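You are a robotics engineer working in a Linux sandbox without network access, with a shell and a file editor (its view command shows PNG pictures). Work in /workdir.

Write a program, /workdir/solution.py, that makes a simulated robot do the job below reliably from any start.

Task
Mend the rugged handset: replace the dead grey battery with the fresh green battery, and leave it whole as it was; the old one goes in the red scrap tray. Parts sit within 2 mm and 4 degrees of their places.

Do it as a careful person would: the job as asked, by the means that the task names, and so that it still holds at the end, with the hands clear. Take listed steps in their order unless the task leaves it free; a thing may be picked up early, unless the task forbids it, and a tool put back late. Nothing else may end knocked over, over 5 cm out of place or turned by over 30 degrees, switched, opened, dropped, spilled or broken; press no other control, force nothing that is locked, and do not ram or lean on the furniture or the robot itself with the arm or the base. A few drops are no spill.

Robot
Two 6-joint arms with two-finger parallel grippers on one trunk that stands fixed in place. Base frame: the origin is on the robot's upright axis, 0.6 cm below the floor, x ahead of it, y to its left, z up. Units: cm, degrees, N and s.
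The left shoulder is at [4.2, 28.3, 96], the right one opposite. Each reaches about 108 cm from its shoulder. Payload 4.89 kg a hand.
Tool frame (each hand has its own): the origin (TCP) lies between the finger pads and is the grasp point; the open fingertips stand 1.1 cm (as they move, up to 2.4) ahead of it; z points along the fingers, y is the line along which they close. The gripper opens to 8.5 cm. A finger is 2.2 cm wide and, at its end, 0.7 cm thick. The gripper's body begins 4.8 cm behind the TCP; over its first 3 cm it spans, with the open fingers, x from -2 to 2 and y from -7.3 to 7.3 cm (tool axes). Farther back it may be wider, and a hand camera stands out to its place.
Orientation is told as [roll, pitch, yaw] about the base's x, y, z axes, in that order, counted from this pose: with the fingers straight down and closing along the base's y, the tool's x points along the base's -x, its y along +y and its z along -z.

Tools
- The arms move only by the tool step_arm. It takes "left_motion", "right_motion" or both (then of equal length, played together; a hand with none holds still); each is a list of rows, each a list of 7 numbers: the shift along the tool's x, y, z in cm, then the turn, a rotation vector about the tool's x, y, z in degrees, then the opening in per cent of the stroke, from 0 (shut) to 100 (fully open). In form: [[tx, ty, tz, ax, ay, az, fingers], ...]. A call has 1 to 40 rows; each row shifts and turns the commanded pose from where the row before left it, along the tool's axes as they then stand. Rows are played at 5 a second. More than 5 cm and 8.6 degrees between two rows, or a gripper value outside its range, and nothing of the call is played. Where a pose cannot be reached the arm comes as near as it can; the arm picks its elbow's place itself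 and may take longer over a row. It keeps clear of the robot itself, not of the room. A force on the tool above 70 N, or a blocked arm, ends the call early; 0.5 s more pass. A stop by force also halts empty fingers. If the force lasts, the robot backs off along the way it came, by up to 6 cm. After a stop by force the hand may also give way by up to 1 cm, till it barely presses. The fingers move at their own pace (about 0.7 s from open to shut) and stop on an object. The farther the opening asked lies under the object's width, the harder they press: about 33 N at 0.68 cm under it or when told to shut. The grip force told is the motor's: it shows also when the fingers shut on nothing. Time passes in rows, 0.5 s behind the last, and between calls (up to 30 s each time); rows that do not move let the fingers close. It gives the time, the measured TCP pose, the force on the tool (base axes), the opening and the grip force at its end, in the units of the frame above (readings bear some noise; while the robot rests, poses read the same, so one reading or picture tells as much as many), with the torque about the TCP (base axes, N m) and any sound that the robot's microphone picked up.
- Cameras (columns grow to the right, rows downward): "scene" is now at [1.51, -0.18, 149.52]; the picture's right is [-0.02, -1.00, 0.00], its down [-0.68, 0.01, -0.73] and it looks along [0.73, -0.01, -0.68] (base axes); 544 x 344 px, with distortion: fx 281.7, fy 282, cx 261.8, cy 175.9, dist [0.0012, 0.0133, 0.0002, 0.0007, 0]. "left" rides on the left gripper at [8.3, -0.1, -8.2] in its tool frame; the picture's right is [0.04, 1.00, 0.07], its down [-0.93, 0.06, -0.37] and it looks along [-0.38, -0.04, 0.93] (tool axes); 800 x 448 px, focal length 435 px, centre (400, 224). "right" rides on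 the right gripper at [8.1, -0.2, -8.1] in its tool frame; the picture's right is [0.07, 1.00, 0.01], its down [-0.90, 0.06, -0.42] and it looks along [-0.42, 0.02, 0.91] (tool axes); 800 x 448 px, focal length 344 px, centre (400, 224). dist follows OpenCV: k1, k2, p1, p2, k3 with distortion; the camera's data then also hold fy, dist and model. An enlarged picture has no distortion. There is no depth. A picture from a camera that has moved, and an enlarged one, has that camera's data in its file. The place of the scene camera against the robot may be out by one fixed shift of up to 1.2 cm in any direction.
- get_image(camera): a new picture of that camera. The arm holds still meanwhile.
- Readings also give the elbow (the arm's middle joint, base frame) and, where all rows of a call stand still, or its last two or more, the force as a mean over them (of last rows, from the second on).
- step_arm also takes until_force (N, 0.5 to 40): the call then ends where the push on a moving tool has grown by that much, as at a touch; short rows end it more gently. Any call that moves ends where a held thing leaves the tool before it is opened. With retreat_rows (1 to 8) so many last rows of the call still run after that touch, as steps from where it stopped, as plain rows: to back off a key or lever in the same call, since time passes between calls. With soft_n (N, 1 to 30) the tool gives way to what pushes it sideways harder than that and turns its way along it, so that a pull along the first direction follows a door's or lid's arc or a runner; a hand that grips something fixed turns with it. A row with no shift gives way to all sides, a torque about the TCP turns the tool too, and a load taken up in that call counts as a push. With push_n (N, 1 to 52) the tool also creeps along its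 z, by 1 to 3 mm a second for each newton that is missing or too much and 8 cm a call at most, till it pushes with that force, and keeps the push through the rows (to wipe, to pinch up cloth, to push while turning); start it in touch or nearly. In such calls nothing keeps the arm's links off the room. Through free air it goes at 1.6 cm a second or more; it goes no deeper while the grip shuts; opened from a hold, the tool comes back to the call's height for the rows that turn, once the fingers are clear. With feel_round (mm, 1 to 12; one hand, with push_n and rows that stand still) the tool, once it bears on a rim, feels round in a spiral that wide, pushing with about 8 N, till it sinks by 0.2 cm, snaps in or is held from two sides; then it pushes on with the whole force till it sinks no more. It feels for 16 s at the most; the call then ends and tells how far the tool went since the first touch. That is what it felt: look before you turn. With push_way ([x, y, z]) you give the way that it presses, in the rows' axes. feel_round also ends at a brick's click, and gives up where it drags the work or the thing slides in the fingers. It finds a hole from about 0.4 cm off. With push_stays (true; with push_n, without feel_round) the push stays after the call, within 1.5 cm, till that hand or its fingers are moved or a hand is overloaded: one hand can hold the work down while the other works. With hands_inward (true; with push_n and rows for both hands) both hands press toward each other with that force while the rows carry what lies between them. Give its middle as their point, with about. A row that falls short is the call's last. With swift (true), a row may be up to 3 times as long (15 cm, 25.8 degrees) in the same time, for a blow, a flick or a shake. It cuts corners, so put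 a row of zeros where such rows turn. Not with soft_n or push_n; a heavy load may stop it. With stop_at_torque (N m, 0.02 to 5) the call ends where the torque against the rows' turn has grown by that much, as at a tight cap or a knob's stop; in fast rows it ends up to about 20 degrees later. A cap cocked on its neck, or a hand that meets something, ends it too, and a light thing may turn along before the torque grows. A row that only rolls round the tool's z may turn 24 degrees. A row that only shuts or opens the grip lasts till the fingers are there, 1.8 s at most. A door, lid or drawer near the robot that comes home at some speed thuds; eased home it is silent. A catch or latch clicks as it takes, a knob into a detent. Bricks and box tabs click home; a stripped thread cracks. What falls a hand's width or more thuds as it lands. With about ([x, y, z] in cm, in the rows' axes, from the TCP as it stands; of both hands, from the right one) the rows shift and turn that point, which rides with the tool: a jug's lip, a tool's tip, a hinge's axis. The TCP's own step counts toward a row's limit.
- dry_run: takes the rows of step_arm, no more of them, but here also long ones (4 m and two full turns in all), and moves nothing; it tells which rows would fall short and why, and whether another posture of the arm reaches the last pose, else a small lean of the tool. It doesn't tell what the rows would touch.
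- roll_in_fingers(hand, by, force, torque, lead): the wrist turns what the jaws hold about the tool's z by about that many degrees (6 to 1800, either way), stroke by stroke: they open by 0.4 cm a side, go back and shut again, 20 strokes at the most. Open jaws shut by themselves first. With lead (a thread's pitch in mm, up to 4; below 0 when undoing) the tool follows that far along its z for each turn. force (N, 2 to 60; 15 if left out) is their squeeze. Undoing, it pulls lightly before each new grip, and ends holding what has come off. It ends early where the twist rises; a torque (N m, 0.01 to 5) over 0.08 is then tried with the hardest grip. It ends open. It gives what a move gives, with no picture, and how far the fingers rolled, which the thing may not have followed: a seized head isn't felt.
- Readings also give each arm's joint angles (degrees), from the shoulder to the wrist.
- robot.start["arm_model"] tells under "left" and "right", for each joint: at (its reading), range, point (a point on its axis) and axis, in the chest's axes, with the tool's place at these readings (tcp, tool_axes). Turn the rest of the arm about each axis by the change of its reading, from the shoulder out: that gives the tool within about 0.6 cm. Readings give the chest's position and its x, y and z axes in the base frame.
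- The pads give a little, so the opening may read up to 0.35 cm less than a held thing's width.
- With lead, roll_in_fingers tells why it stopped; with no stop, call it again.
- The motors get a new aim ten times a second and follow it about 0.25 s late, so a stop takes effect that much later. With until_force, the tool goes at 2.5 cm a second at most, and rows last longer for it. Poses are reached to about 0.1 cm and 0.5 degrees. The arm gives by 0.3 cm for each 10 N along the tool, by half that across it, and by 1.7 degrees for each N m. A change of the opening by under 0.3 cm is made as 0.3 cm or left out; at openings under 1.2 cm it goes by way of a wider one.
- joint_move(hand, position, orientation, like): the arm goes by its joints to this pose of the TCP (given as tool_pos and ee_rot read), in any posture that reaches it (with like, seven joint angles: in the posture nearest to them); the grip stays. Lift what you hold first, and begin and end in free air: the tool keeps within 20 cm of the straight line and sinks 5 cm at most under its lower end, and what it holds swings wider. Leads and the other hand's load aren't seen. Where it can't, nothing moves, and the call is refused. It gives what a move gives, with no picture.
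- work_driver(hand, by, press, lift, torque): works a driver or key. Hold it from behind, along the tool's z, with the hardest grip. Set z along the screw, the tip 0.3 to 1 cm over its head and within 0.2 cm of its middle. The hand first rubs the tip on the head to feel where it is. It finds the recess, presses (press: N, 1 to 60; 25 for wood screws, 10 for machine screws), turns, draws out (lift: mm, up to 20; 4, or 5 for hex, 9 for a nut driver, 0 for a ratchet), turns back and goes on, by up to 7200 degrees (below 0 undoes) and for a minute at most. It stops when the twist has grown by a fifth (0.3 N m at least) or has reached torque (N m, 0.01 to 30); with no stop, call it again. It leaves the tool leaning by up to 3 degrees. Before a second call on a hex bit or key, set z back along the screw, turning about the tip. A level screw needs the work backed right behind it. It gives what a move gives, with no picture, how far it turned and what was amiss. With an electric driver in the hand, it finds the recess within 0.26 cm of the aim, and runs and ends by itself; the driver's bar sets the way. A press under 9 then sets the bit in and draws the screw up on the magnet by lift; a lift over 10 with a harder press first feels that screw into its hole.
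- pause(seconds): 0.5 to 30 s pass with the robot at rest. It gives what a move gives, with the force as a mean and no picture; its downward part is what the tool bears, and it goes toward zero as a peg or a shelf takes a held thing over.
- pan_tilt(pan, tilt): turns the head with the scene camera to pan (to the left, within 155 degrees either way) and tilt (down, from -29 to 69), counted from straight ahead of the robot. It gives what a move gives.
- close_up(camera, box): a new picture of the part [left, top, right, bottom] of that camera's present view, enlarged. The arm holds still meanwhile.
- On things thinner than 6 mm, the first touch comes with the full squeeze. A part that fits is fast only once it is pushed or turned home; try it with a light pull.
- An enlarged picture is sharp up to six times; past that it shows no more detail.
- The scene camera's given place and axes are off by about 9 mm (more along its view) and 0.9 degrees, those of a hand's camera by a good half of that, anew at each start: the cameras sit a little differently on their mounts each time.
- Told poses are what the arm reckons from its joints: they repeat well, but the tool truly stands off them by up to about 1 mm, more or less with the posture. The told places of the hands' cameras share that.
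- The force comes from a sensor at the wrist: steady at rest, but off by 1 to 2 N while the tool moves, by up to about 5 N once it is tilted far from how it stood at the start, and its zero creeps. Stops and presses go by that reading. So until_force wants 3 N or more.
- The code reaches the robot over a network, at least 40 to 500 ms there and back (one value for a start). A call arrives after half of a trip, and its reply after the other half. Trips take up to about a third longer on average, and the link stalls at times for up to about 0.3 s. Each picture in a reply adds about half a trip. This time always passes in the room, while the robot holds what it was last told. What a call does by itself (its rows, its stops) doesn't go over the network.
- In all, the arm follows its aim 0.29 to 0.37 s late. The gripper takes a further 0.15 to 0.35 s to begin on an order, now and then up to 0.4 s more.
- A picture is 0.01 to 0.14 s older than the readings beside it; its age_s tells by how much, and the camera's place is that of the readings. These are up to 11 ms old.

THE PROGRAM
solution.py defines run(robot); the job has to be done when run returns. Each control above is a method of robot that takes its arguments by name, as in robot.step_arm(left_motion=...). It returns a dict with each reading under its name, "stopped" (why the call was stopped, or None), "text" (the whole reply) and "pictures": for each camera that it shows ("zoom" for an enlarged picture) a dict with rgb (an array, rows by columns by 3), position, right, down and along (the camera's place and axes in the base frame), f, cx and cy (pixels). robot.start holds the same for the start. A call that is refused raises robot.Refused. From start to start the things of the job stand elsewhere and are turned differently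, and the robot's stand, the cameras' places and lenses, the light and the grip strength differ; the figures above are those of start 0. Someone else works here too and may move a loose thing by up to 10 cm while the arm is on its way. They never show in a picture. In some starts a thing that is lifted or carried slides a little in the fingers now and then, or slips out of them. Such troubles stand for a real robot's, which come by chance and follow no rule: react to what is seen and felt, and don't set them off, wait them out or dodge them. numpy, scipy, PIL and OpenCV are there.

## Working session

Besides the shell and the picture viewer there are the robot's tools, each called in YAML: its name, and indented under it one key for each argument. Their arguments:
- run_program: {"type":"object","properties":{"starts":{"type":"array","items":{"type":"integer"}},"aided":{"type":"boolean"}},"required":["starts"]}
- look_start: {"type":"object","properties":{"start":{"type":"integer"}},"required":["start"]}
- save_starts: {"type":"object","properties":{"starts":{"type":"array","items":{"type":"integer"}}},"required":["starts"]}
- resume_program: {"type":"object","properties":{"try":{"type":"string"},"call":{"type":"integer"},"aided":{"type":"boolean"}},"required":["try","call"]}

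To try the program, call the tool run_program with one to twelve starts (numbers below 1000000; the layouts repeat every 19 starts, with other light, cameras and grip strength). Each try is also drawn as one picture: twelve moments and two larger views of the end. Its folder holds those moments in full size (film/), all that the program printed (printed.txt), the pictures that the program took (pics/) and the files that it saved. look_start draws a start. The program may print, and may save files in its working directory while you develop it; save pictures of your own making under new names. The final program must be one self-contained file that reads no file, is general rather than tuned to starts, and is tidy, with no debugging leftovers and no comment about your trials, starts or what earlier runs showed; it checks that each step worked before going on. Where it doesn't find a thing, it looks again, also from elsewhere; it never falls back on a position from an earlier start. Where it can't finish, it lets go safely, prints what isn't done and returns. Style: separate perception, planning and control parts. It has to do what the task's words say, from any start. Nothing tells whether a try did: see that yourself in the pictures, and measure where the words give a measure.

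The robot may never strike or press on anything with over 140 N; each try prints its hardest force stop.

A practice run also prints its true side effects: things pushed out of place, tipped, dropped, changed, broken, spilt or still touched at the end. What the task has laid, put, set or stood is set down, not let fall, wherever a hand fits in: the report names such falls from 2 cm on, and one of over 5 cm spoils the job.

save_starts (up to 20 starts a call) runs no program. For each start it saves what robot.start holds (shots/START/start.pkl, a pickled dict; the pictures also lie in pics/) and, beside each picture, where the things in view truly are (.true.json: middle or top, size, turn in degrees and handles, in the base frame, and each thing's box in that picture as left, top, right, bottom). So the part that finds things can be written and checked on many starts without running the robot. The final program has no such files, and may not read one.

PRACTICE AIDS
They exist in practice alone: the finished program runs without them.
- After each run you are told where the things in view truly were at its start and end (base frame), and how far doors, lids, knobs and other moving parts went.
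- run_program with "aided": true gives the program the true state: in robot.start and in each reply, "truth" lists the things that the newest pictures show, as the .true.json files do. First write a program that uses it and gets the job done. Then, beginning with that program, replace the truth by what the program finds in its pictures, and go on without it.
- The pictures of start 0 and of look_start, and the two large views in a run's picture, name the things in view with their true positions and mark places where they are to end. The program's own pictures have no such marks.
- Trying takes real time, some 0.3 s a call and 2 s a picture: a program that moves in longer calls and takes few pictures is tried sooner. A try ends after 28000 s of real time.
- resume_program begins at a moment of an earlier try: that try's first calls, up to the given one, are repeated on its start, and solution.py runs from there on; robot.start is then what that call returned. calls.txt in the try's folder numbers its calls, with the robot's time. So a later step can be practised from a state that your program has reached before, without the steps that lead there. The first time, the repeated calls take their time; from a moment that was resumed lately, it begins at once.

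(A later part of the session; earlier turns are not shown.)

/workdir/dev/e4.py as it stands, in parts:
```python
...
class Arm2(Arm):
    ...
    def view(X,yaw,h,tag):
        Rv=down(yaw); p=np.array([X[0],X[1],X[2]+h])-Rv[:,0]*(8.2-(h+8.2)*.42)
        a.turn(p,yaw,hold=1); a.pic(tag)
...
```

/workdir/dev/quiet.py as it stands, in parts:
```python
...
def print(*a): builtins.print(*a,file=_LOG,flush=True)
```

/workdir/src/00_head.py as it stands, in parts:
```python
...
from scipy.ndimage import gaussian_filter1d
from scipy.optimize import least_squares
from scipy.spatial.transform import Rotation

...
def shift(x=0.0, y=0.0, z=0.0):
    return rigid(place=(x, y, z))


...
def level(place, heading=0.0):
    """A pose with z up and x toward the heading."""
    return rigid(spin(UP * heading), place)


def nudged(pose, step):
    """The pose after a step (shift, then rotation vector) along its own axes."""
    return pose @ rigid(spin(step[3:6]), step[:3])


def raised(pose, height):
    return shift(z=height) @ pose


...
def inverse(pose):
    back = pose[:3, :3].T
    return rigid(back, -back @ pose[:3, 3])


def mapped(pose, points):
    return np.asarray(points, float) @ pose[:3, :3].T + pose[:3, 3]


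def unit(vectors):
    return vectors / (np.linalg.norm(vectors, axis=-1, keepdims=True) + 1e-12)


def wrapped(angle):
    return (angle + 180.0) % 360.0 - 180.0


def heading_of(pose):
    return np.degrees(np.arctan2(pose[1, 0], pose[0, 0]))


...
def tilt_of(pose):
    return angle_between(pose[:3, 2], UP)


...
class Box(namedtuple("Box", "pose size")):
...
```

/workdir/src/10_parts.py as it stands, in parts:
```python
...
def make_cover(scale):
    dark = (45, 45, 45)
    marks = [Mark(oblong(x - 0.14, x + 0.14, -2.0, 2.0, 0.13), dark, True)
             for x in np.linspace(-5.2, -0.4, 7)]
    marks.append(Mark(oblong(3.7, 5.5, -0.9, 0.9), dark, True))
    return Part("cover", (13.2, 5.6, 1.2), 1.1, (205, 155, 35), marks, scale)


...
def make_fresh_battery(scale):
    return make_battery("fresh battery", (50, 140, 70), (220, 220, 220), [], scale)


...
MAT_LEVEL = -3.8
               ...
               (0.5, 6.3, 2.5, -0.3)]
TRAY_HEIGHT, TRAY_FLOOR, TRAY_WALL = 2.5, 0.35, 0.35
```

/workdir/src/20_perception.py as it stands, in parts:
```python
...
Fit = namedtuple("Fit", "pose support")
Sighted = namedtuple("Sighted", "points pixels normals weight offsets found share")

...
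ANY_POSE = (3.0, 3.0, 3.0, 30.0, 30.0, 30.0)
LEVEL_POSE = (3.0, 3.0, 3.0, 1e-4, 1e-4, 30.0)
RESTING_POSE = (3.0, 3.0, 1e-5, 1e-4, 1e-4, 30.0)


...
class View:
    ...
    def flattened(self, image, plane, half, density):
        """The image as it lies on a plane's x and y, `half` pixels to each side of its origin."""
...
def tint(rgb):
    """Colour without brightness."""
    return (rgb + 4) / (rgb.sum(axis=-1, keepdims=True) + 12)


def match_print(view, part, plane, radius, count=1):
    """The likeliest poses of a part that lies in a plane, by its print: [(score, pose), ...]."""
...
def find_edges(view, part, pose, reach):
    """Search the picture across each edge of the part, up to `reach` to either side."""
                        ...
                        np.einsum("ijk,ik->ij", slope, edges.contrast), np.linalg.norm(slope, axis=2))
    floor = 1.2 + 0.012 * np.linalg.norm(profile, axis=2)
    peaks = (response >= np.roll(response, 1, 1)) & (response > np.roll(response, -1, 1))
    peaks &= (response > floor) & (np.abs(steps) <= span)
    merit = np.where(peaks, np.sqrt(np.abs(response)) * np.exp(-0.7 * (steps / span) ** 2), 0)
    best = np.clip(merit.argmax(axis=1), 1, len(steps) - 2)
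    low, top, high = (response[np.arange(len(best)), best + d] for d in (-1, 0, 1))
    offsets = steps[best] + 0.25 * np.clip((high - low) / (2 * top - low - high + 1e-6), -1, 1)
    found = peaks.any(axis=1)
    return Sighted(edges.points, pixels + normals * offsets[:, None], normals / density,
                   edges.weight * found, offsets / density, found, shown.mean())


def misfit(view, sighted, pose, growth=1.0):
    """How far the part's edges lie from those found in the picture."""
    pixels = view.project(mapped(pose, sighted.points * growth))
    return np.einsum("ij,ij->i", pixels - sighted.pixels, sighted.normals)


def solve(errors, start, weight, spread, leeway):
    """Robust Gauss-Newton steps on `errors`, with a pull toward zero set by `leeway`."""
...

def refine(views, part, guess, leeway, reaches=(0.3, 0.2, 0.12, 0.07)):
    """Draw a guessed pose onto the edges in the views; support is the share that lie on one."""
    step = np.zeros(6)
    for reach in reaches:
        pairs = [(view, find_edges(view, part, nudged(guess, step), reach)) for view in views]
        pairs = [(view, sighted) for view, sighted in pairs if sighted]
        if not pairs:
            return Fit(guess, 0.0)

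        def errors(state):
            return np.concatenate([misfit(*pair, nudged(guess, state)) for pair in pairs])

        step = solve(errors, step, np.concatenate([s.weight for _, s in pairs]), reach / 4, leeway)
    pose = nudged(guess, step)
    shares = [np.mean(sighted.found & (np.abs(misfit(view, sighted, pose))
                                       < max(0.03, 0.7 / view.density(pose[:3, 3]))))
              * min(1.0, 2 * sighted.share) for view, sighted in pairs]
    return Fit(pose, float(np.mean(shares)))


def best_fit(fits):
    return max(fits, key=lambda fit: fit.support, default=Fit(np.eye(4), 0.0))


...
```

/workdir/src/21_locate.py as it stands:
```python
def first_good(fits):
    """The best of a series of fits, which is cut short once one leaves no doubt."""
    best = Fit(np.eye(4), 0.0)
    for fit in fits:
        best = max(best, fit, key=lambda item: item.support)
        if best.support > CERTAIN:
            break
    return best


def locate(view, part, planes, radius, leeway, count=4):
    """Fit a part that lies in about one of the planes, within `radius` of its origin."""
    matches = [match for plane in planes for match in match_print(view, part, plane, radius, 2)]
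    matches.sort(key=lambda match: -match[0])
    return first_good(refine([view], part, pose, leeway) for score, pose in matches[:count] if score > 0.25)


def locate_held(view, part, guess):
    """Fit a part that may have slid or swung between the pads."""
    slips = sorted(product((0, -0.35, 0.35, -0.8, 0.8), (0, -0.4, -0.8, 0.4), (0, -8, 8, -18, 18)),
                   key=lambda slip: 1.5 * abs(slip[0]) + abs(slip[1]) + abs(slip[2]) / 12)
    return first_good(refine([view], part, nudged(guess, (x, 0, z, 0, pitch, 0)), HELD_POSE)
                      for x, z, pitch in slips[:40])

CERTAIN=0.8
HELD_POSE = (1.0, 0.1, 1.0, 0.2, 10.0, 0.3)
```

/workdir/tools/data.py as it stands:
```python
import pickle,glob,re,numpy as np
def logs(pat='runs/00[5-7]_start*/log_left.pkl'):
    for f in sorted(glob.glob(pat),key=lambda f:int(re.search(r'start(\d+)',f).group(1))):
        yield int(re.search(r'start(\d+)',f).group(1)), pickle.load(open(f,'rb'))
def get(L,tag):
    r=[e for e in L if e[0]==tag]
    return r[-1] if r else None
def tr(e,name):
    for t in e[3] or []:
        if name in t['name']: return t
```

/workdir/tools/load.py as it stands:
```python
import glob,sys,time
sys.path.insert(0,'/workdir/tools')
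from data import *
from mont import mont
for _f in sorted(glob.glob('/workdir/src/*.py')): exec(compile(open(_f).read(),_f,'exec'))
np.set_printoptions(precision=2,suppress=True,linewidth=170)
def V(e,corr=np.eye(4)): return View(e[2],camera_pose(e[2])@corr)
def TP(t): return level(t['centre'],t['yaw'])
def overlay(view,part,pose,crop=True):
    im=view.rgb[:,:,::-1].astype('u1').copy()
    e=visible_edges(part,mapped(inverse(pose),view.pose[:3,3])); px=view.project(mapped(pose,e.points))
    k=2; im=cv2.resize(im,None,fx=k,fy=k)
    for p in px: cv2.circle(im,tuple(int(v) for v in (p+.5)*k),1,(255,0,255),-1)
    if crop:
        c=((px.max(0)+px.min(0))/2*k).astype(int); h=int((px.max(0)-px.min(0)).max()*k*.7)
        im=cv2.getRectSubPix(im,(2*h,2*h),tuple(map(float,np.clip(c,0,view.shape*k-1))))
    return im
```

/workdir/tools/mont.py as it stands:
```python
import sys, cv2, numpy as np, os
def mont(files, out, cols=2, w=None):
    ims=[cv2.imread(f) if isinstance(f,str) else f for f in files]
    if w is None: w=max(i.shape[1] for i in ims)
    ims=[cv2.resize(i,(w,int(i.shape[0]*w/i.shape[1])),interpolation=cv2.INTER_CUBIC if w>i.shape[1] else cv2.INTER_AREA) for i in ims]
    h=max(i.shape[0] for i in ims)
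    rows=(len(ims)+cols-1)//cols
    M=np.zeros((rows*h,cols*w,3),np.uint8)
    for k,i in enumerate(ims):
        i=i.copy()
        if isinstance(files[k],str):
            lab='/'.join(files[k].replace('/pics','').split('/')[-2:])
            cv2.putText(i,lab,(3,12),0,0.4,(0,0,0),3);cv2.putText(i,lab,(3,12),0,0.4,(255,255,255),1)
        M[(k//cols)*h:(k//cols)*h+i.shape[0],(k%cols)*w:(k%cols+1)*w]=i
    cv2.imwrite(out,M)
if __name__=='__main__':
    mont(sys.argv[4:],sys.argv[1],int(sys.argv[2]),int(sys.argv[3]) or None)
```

View /workdir/tmp/a.png

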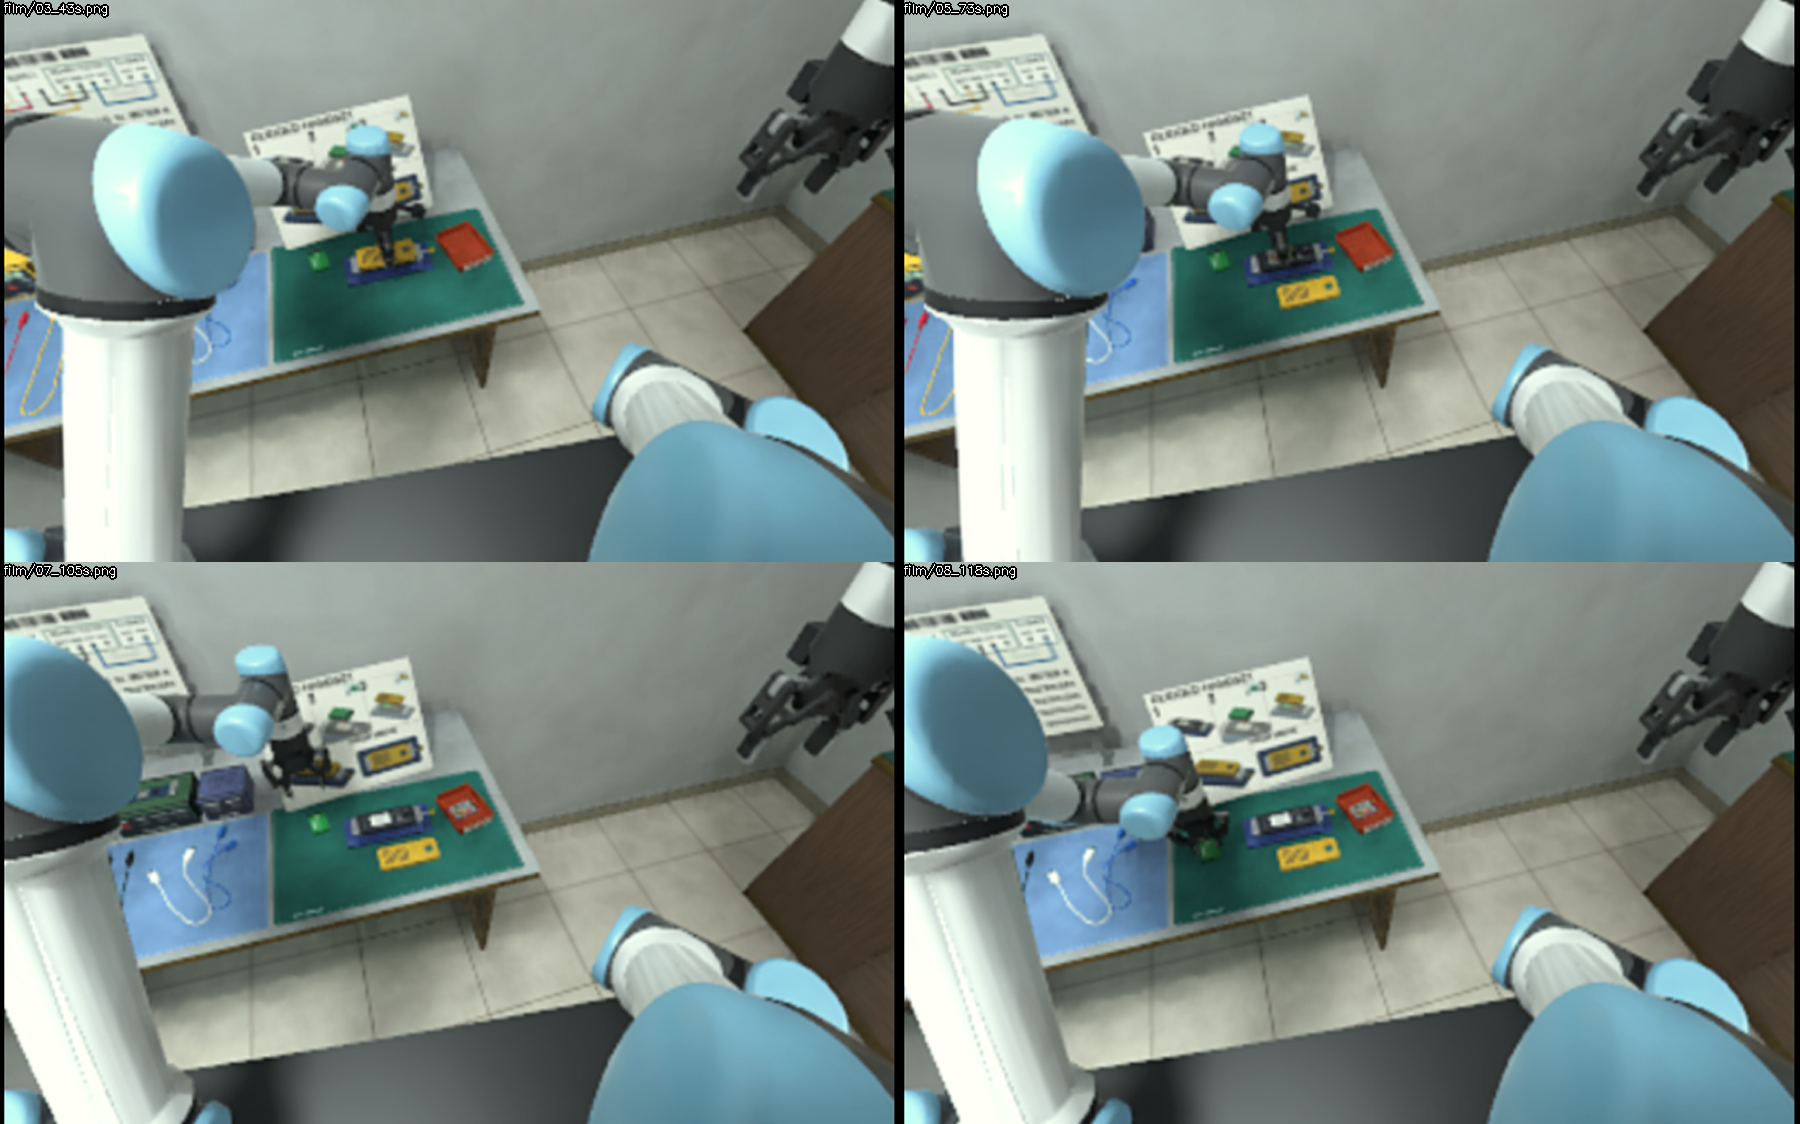

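```bash
cd /workdir && rm src/21_locate.py && python3 - <<'E'
import re
p='src/20_perception.py'; s=open(p).read()
s=s.replace('''RESTING_POSE = (3.0, 3.0, 1e-5, 1e-4, 1e-4, 30.0)
''','''HELD_POSE = (1.0, 0.3, 1.0, 1.0, 10.0, 3.0)

# The support from which a fit is believed, and from which no better one is sought.
LIKELY, CERTAIN = 0.62, 0.8
''')
s=s.replace("min(1.0, 2 * sighted.share)","min(1.0, 3 * sighted.share)")
s=s.replace('''def best_fit(fits):
    return max(fits, key=lambda fit: fit.support, default=Fit(np.eye(4), 0.0))
''','''def best_pose(fits):
    """The pose of the best of a series of fits, or None if none is to be believed."""
    best = Fit(None, LIKELY)
    for fit in fits:
        best = max(best, fit, key=lambda item: item.support)
        if best.support > CERTAIN:
            break
    return best.pose


def locate(view, part, planes, radius, count=4):
    """The pose of a part that lies about in one of the planes, near its origin."""
    matches = [match for plane in planes for match in match_print(view, part, plane, radius, 2)]
    matches.sort(key=lambda match: -match[0])
    return best_pose(refine(view, part, pose, ANY_POSE) for _, pose in matches[:count])


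def locate_held(view, part, guess):
    """The pose of a part that may have slid or swung between the pads."""
    slips = sorted(product((0, -0.35, 0.35, -0.8, 0.8), (0, -0.4, -0.8, 0.4), (0, -8, 8, -18, 18)),
                   key=lambda slip: 1.5 * abs(slip[0]) + abs(slip[1]) + abs(slip[2]) / 12)
    return best_pose(refine(view, part, nudged(guess, (x, 0, z, 0, pitch, 0)), HELD_POSE)
                     for x, z, pitch in slips[:40])
''')
a=s.index('def refine('); b=s.index('def best_pose')
s=s[:a]+'''def refine(view, part, guess, leeway):
    """Draw a guessed pose onto the picture's edges; support is the share that then lie on one."""
    step = np.zeros(6)
    for reach in (0.3, 0.2, 0.12, 0.07):
        sighted = find_edges(view, part, nudged(guess, step), reach)
        if sighted is None:
            return Fit(guess, 0.0)
        step = solve(lambda state: misfit(view, sighted, nudged(guess, state)),
                     step, sighted.weight, reach / 4, leeway)
    pose = nudged(guess, step)
    close = np.abs(misfit(view, sighted, pose)) < max(0.03, 0.7 / view.density(pose[:3, 3]))
    return Fit(pose, np.mean(close & (sighted.weight > 0)) * min(1.0, 3 * sighted.share))


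'''+s[b:]
s=s.replace('"points pixels normals weight offsets found share"','"points pixels normals weight share"')
s=s.replace('''    found = peaks.any(axis=1)
    return Sighted(edges.points, pixels + normals * offsets[:, None], normals / density,
                   edges.weight * found, offsets / density, found, shown.mean())''','''    return Sighted(edges.points, pixels + normals * offsets[:, None], normals / density,
                   edges.weight * peaks.any(axis=1), shown.mean())''')
open(p,'w').write(s)
p='src/00_head.py'; s=open(p).read(); s=s.replace("from scipy.optimize import least_squares\n",""); open(p,'w').write(s)
E
cat > src/21_survey.py <<'E'
def depth_planes(view, place, spread):
    """Level planes along the line of sight through a place of uncertain distance."""
    sight = place - view.pose[:3, 3]
    return [level(place + sight * share) for share in np.arange(-spread, spread + 0.01, 0.08)]


def coloured(view, hue, spread, saturation):
    hues, saturations, values = cv2.split(
        cv2.cvtColor(cv2.GaussianBlur(view.rgb, (0, 0), 0.8), cv2.COLOR_RGB2HSV))
    return np.uint8((np.abs(wrapped(hues - hue)) < spread) & (saturations > saturation) & (values > 20))


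def green(view):
    return coloured(view, 150, 45, 0.25)


def red(view):
    return coloured(view, 357, 25, 0.5)


def cleaned(mask, gap, speck):
    """The mask with narrow gaps filled and thin things wiped away."""
    mask = cv2.morphologyEx(np.uint8(mask), cv2.MORPH_CLOSE, np.ones((gap | 1,) * 2, np.uint8))
    return cv2.morphologyEx(mask, cv2.MORPH_OPEN, np.ones((speck | 1,) * 2, np.uint8))


def cover_candidates(view):
    """Where the cover would be if it were one of the yellow patches amid green, likeliest first."""
    greenery = green(view)
    _, _, stats, centres = cv2.connectedComponentsWithStats(cleaned(coloured(view, 48, 22, 0.45), 3, 1))
    found = []
    for area, centre in zip(stats[1:, cv2.CC_STAT_AREA], centres[1:]):
        side = int(4 * np.sqrt(area))
        share = cv2.getRectSubPix(greenery, (side, side), tuple(centre)).mean()
        ray = view.pose[:3, :3] @ np.r_[(centre - view.centre) / view.focal, 1]
        depth = view.focal * np.sqrt(COVER_AREA * max(-ray[2], 0) / area)
        if share > 0.25 and 40 < depth < 170:
            found.append((share, view.pose[:3, 3] + ray * depth))
    return [place for _, place in sorted(found, key=lambda item: -item[0])]


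def locate_tray(view, plane):
    """The scrap tray as a box that stands on the plane, with x along its short side, or None."""
    density, half = 5, 250
    mask = cleaned(red(view), 3, 3) * 255
    rim, foot = (cleaned(view.flattened(mask, raised(plane, height), half, density) > 127, 1, density)
                 for height in (TRAY_HEIGHT, 0))
    hulls = []
    for flat in (rim, foot):
        count, labels, stats, _ = cv2.connectedComponentsWithStats(cleaned(flat, 2 * density, 1))
        if count < 2:
            return None
        largest = labels == 1 + stats[1:, cv2.CC_STAT_AREA].argmax()
        hulls.append(np.float32(cv2.convexHull(cv2.findNonZero(np.uint8(largest))) - half) / density)
    area, footprint = cv2.intersectConvexConvex(*hulls)
    if area < 15:
        return None
    centre, sides, heading = cv2.minAreaRect(footprint)
    pose = plane @ level((*centre, TRAY_HEIGHT / 2), heading + 90 * (sides[0] > sides[1]))
    return Box(pose, (*sorted(sides), TRAY_HEIGHT))


class Mat:
    """The bare part of the work mat, on a plane whose origin lies under the handset."""

    DENSITY, HALF = 2, 100

    def __init__(self, view, plane):
        def flat(image):
            return view.flattened(image, plane, self.HALF, self.DENSITY)

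        self.plane, self.height = plane, plane[2, 3]
        self.cells = (np.dstack(np.mgrid[:2 * self.HALF + 1, :2 * self.HALF + 1][::-1])
                      - self.HALF) / self.DENSITY
        tints = tint(flat(cv2.GaussianBlur(view.rgb, (0, 0), 1.5)))
        greenery = flat(green(view)) > 0
        nearby = np.linalg.norm(self.cells, axis=2) < 16
        alike = np.abs(tints - np.median(tints[nearby & greenery], axis=0)).sum(axis=2) < 0.15
        _, labels = cv2.connectedComponents(cleaned(alike & greenery, 3, 3))
        self.bare = np.isin(labels, labels[nearby]) & (labels > 0)
        self.low = self.bare | (cleaned(flat(red(view)), 1, 9) > 0)
        self.margins = cv2.distanceTransform(np.uint8(self.bare), cv2.DIST_L2, 5) / self.DENSITY

    def margin(self, points):
        """How much bare mat there is round the points."""
        cells = np.round(mapped(inverse(self.plane), points)[..., :2] * self.DENSITY) + self.HALF
        columns, rows = np.clip(cells, 0, 2 * self.HALF).astype(int).T
        return self.margins[rows, columns].min()

    def places(self, margin):
        cells = self.cells[::3, ::3][self.margins[::3, ::3] > margin]
        return mapped(self.plane, np.c_[cells, np.zeros(len(cells))])

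    def backdrop(self):
        """Leaning boxes along the mat's far edge, for the leaflet and what else stands there."""
        _, sides, heading = cv2.minAreaRect(np.float32(self.cells[self.bare]))
        frame = self.plane @ level((0, 0, 0), heading + 90 * (sides[0] < sides[1]))
        if frame[:2, 1] @ frame[:2, 3] < 0:
            frame = frame @ level((0, 0, 0), 180)
        cells = self.cells[self.low]
        along, back, _ = mapped(inverse(frame) @ self.plane, np.c_[cells, np.zeros(len(cells))]).T
        stations = np.arange(along.min() + 3, along.max() - 3, 3.0)
        edge = [back[np.abs(along - station) < 0.5].max(initial=6.0) for station in stations]
        return [Box(nudged(frame, (x, np.interp(x, stations, edge), 0, -25, 0, 0)) @ shift(0, 10, 17),
                    (3.0, 20.0, 34.0)) for x in np.arange(stations[0] - 15, stations[-1] + 16, 3.0)]


E
cat >> src/10_parts.py <<'E'
E
python3 - <<'E'
p='/workdir/src/10_parts.py'; s=open(p).read()
s=s.replace("TRAY_HEIGHT, TRAY_FLOOR","COVER_AREA = 85.0\nTRAY_HEIGHT, TRAY_FLOOR"); open(p,'w').write(s)
E
cat > tools/t4.py <<'E'
exec(open('tools/load.py').read())
cal=pickle.load(open('tmp/cal.pkl','rb'))
ims=[]
for n,L in logs():
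    t0=time.time()
    corr,home,s=cal[n]; v=V(get(L,'scene'))
    c=cover_candidates(v)
    z=V(get(L,'s_r')); p=locate(z,make_cover(1),depth_planes(z,c[0],0.16),3)
    p2=locate(z,make_cover(s),depth_planes(z,c[0],0.16),3)
    # offset: put cover's ray through home
    eye=z.pose[:3,3]; ray=unit(p[:3,3]-eye); off=home[:3,3]-(eye+ray*(ray@(home[:3,3]-eye)))
    a=V(get(L,'s_all')); a.pose=shift(*off)@a.pose
    plane=home@shift(z=MAT_LEVEL*s)
    mat=Mat(a,plane); T=locate_tray(a,plane); tt=tr(get(L,'s_all'),'scrap') or tr(get(L,'dt'),'scrap')
    f=tr(get(L,'s_f'),'fresh'); fb=make_fresh_battery(s)
    m=match_print(a,fb,raised(plane,fb.height/2),42,4)
    print(n,len(c),'cand',c[0]-home[:3,3],'fit',p[:3,3]-home[:3,3],'tilt %.1f'%tilt_of(p),'off',off,'tray',T.pose[:2,3]-tt['centre'][:2],'%.1f'%(wrapped(2*(heading_of(T.pose)-tt['yaw']))/2),np.array(T.size[:2])-tt['size'][:2])
    print('     batt',[(round(sc,2),round(float(np.linalg.norm(q[:3,3]-f['centre'])),1)) for sc,q in m],'%.1fs'%(time.time()-t0))
    for tag in ('dt','tray','v0'):
        T2=locate_tray(V(get(L,tag),corr),plane)
        if T2: print('     ',tag,T2.pose[:2,3]-tt['centre'][:2],'%.1f'%(wrapped(2*(heading_of(T2.pose)-tt['yaw']))/2),np.array(T2.size[:2])-tt['size'][:2])
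    im=a.flattened(a.rgb,plane,200,4)[:,:,::-1].astype('u1').copy()
    cs,_=cv2.findContours(cv2.resize(np.uint8(mat.bare),(401,401)),cv2.RETR_LIST,cv2.CHAIN_APPROX_NONE); cv2.drawContours(im,cs,-1,(255,0,255),1)
    for b in mat.backdrop():
        q=mapped(inverse(plane)@b.pose,(0,-10,-17)); cv2.circle(im,tuple(int(x) for x in q[:2]*4+200),3,(0,0,255),-1)
    ims.append(im[::-1].copy())
mont(ims,'tmp/a.png',5,400)
E
python3 tools/t4.py
```

```text
0 1 cand [-4.85  1.08  3.87] fit [ 6.28  2.33 -5.83] tilt 1.8 off [ 0.3  -1.46  0.12] tray [ 0.14 -0.02] -0.0 [-0.3  -0.99]
     batt [(0.93, 0.1), (0.64, 13.1), (0.56, 19.1), (0.56, 5.6)] 2.8s
      dt [ 0.08 -1.15] -0.2 [-2.34  0.04]
      tray [-0.07 -0.04] 0.1 [-0.05  0.03]
      v0 [ 0.23 -0.2 ] 0.2 [-0.19 -0.23]
2 1 cand [-3.28  0.22  6.72] fit [-1.2  -0.08  3.3 ] tilt 2.0 off [-0.64  0.28 -0.42] tray [ 0.32 -0.05] -1.0 [-0.36 -0.55]
     batt [(0.96, 0.1), (0.6, 2.7), (0.59, 27.0), (0.59, 33.7)] 2.5s
      dt [ 0.03 -0.57] -4.9 [-1.21  0.15]
      tray [0.01 0.04] -0.4 [-0.24 -0.12]
      v0 [-0.03 -0.05] -1.1 [-0.4  -0.21]
3 1 cand [-5.66 -0.32  3.36] fit [-5.37 -0.38  3.29] tilt 0.6 off [1.04 0.32 1.04] tray [-0.14 -0.15] 0.0 [-0.18 -0.07]
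     batt [(0.94, 0.2), (0.6, 2.5), (0.59, 5.9), (0.59, 14.7)] 2.4s
      dt [-0.67 -0.19] 1.5 [-1.48  0.04]
      tray [0.07 0.02] 0.4 [-0.06  0.07]
      v0 [-0.03 -0.24] 0.0 [-0.13 -0.21]
4 1 cand [ 0.11 -0.67  0.24] fit [ 1.18 -0.67 -1.44] tilt 1.1 off [-0.22  0.77 -0.09] tray [0.17 0.22] 0.9 [-0.21 -1.27]
     batt [(0.91, 0.2), (0.56, 51.1), (0.56, 7.9), (0.56, 29.9)] 2.4s
      dt [-0.01 -0.11] 0.1 [-0.63 -0.16]
      tray [-0.04  0.03] 0.9 [-0.34 -0.19]
      v0 [ 0.09 -0.03] 0.3 [-0.46 -0.6 ]
5 1 cand [-8.64  1.65  9.15] fit [-4.84  1.87  5.11] tilt 1.2 off [ 0.15 -2.18  0.01] tray [ 0.77 -0.53] 1.4 [ 0.16 -0.84]
     batt [(0.9, 0.6), (0.58, 13.6), (0.57, 31.4), (0.56, 29.1)] 2.3s
      dt [-0.05 -0.51] -0.3 [-1.21 -0.07]
      tray [-0.06  0.02] -0.8 [-0.13  0.  ]
      v0 [-0.22  0.1 ] -1.0 [-0.34  0.  ]
6 1 cand [-0.76 -0.42  3.11] fit [ 0.16 -0.5   2.12] tilt 1.8 off [-1.15  0.47 -1.05] tray [ 0.52 -0.11] 0.2 [-0.19 -0.61]
     batt [(0.92, 0.1), (0.6, 23.6), (0.59, 9.9), (0.58, 29.9)] 2.4s
      dt [ 0.05 -0.17] -0.2 [-0.82 -0.11]
      tray [-0.05  0.17] -0.3 [-0.09 -0.07]
      v0 [0.03 0.01] -0.4 [-0.37 -0.18]
7 1 cand [-1.06  0.99  0.  ] fit [-0.7   0.8  -0.58] tilt 1.1 off [ 0.73 -0.8   0.52] tray [0.22 0.16] 0.8 [-0.61 -0.95]
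     batt [(0.9, 0.1), (0.61, 8.5), (0.6, 11.6), (0.6, 8.4)] 2.5s
      dt [0.01 0.13] 0.1 [-0.23 -0.16]
      tray [0.01 0.12] 0.5 [-0.19 -0.21]
      v0 [ 0.06 -0.01] 0.1 [-0.46 -0.13]
8 1 cand [-2.88  2.39  1.93] fit [-0.28  2.77 -1.77] tilt 0.6 off [ 1.19 -2.59  0.48] tray [0.49 0.  ] 1.2 [-0.03 -0.73]
     batt [(0.87, 0.2), (0.6, 30.7), (0.57, 2.3), (0.57, 29.4)] 2.4s
      dt [-0.06 -0.04] 0.3 [-0.49 -0.01]
      tray [-0.03  0.06] -0.7 [-0.25  0.03]
      v0 [-0.04  0.  ] -0.1 [-0.37 -0.21]
9 1 cand [-1.87 -0.63  2.24] fit [ 0.46 -1.1  -0.6 ] tilt 2.0 off [ 0.08  1.   -0.08] tray [-0.03 -0.38] -1.0 [-0.17 -0.04]
     batt [(0.91, 0.5), (0.61, 13.9), (0.58, 5.5), (0.57, 27.4)] 2.4s
      dt [-0.03 -0.1 ] -0.4 [-0.36 -0.11]
      tray [-0.02 -0.01] 0.1 [-0.19 -0.03]
      v0 [-0.04 -0.08] 0.1 [-0.34  0.09]
10 1 cand [-2.46  1.49  4.66] fit [ 3.16  1.09 -2.13] tilt 1.8 off [-0.82 -1.2  -0.65] tray [-0.1  0.2] -1.3 [-0.45 -0.44]
     batt [(0.89, 0.6), (0.59, 16.7), (0.59, 33.2), (0.58, 19.3)] 2.5s
      dt [2.01 0.62] 89.9 [-1.69 -3.37]
      v0 [ 0.4  -0.09] -0.1 [-0.38 -0.03]
11 1 cand [-4.7  -0.17  5.81] fit [-3.19  0.1   4.35] tilt 0.8 off [-0.37 -0.5  -0.39] tray [0.47 0.14] 0.9 [ 0.01 -0.77]
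     batt [(0.93, 0.1), (0.62, 14.0), (0.62, 21.8), (0.62, 24.3)] 2.5s
      dt [-0.7  -0.59] 1.1 [-1.97 -0.06]
      tray [0.33 0.38] 0.4 [ 0.8 -0.1]
      v0 [ 0.11 -0.33] 1.3 [-0.14 -0.47]
12 1 cand [-3.58  1.56  6.3 ] fit [1.42 1.77 1.1 ] tilt 2.4 off [-1.22 -1.75 -1.31] tray [0.34 0.14] 0.9 [-0.48 -1.02]
     batt [(0.94, 0.2), (0.6, 2.7), (0.54, 18.3), (0.54, 6.5)] 2.4s
      dt [ 0.06 -0.13] -0.2 [-0.8  -0.16]
      tray [0.04 0.07] -0.2 [-0.32 -0.12]
      v0 [0.17 0.08] -0.3 [-0.5  -0.43]
13 1 cand [-3.1  -0.52  5.27] fit [ 0.56 -0.76  0.85] tilt 1.3 off [-0.74  0.76 -0.64] tray [ 0.32 -0.43] -1.4 [ 0.05 -1.29]
     batt [(0.9, 0.3), (0.56, 23.5), (0.56, 23.2), (0.56, 18.6)] 2.4s
      dt [-0.1  -0.29] -0.5 [-1.06 -0.22]
      tray [0.04 0.  ] -0.4 [-0.31 -0.14]
      v0 [ 0.12 -0.07] -0.1 [-0.39 -0.34]
14 1 cand [-1.68  1.59  2.76] fit [-0.23  1.58  1.37] tilt 0.8 off [-0.56 -1.57 -0.49] tray [ 0.11 -0.07] -0.9 [-0.38 -0.98]
     batt [(0.92, 0.3), (0.61, 2.9), (0.6, 31.2), (0.58, 14.6)] 2.5s
      dt [-0.21 -0.18] 0.5 [-0.8 -0.1]
      tray [0.03 0.02] -0.2 [-0.22 -0.1 ]
      v0 [-0.   -0.13] -0.2 [-0.27 -0.27]
```

View /workdir/tmp/a.png

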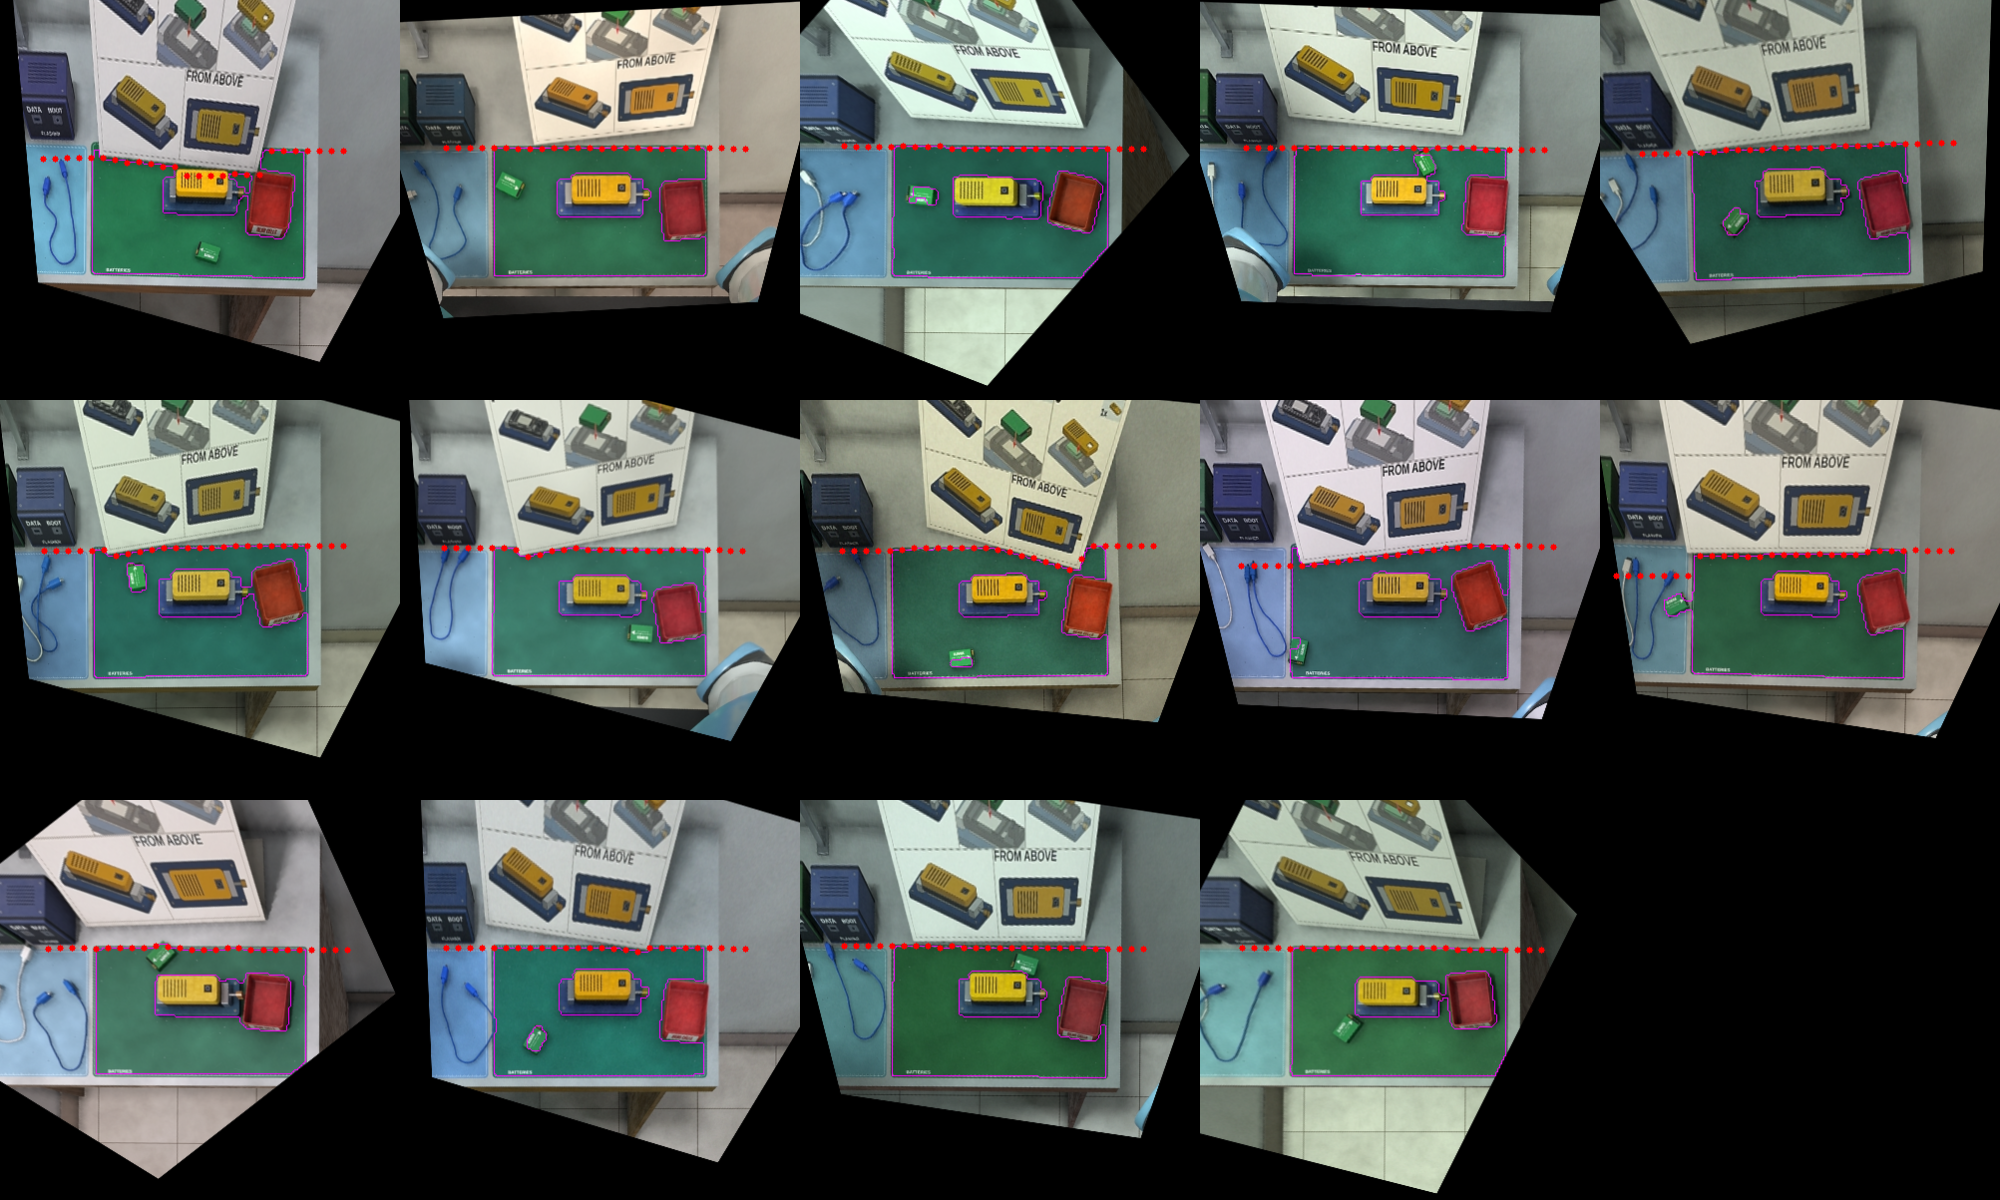

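```bash
cd /workdir && cat > tmp/m3.py <<'E'
exec(open('tools/load.py').read())
ims=[]
for n,L in logs():
    if n not in (0,2,3,10,11,14): continue
    for t in ('dt','tray','s_all'):
        v=V(get(L,t)); im=v.rgb[:,:,::-1].astype('u1').copy()
        for sat,col in ((0.5,(255,255,0)),(0.33,(255,0,0))):
            cs,_=cv2.findContours(cleaned(coloured(v,357,25,sat),3,3),cv2.RETR_LIST,cv2.CHAIN_APPROX_NONE); cv2.drawContours(im,cs,-1,col,1)
        ims.append(im)
mont(ims,'tmp/a.png',3,560)
E
python3 tmp/m3.py
```

```text
(no output)
```

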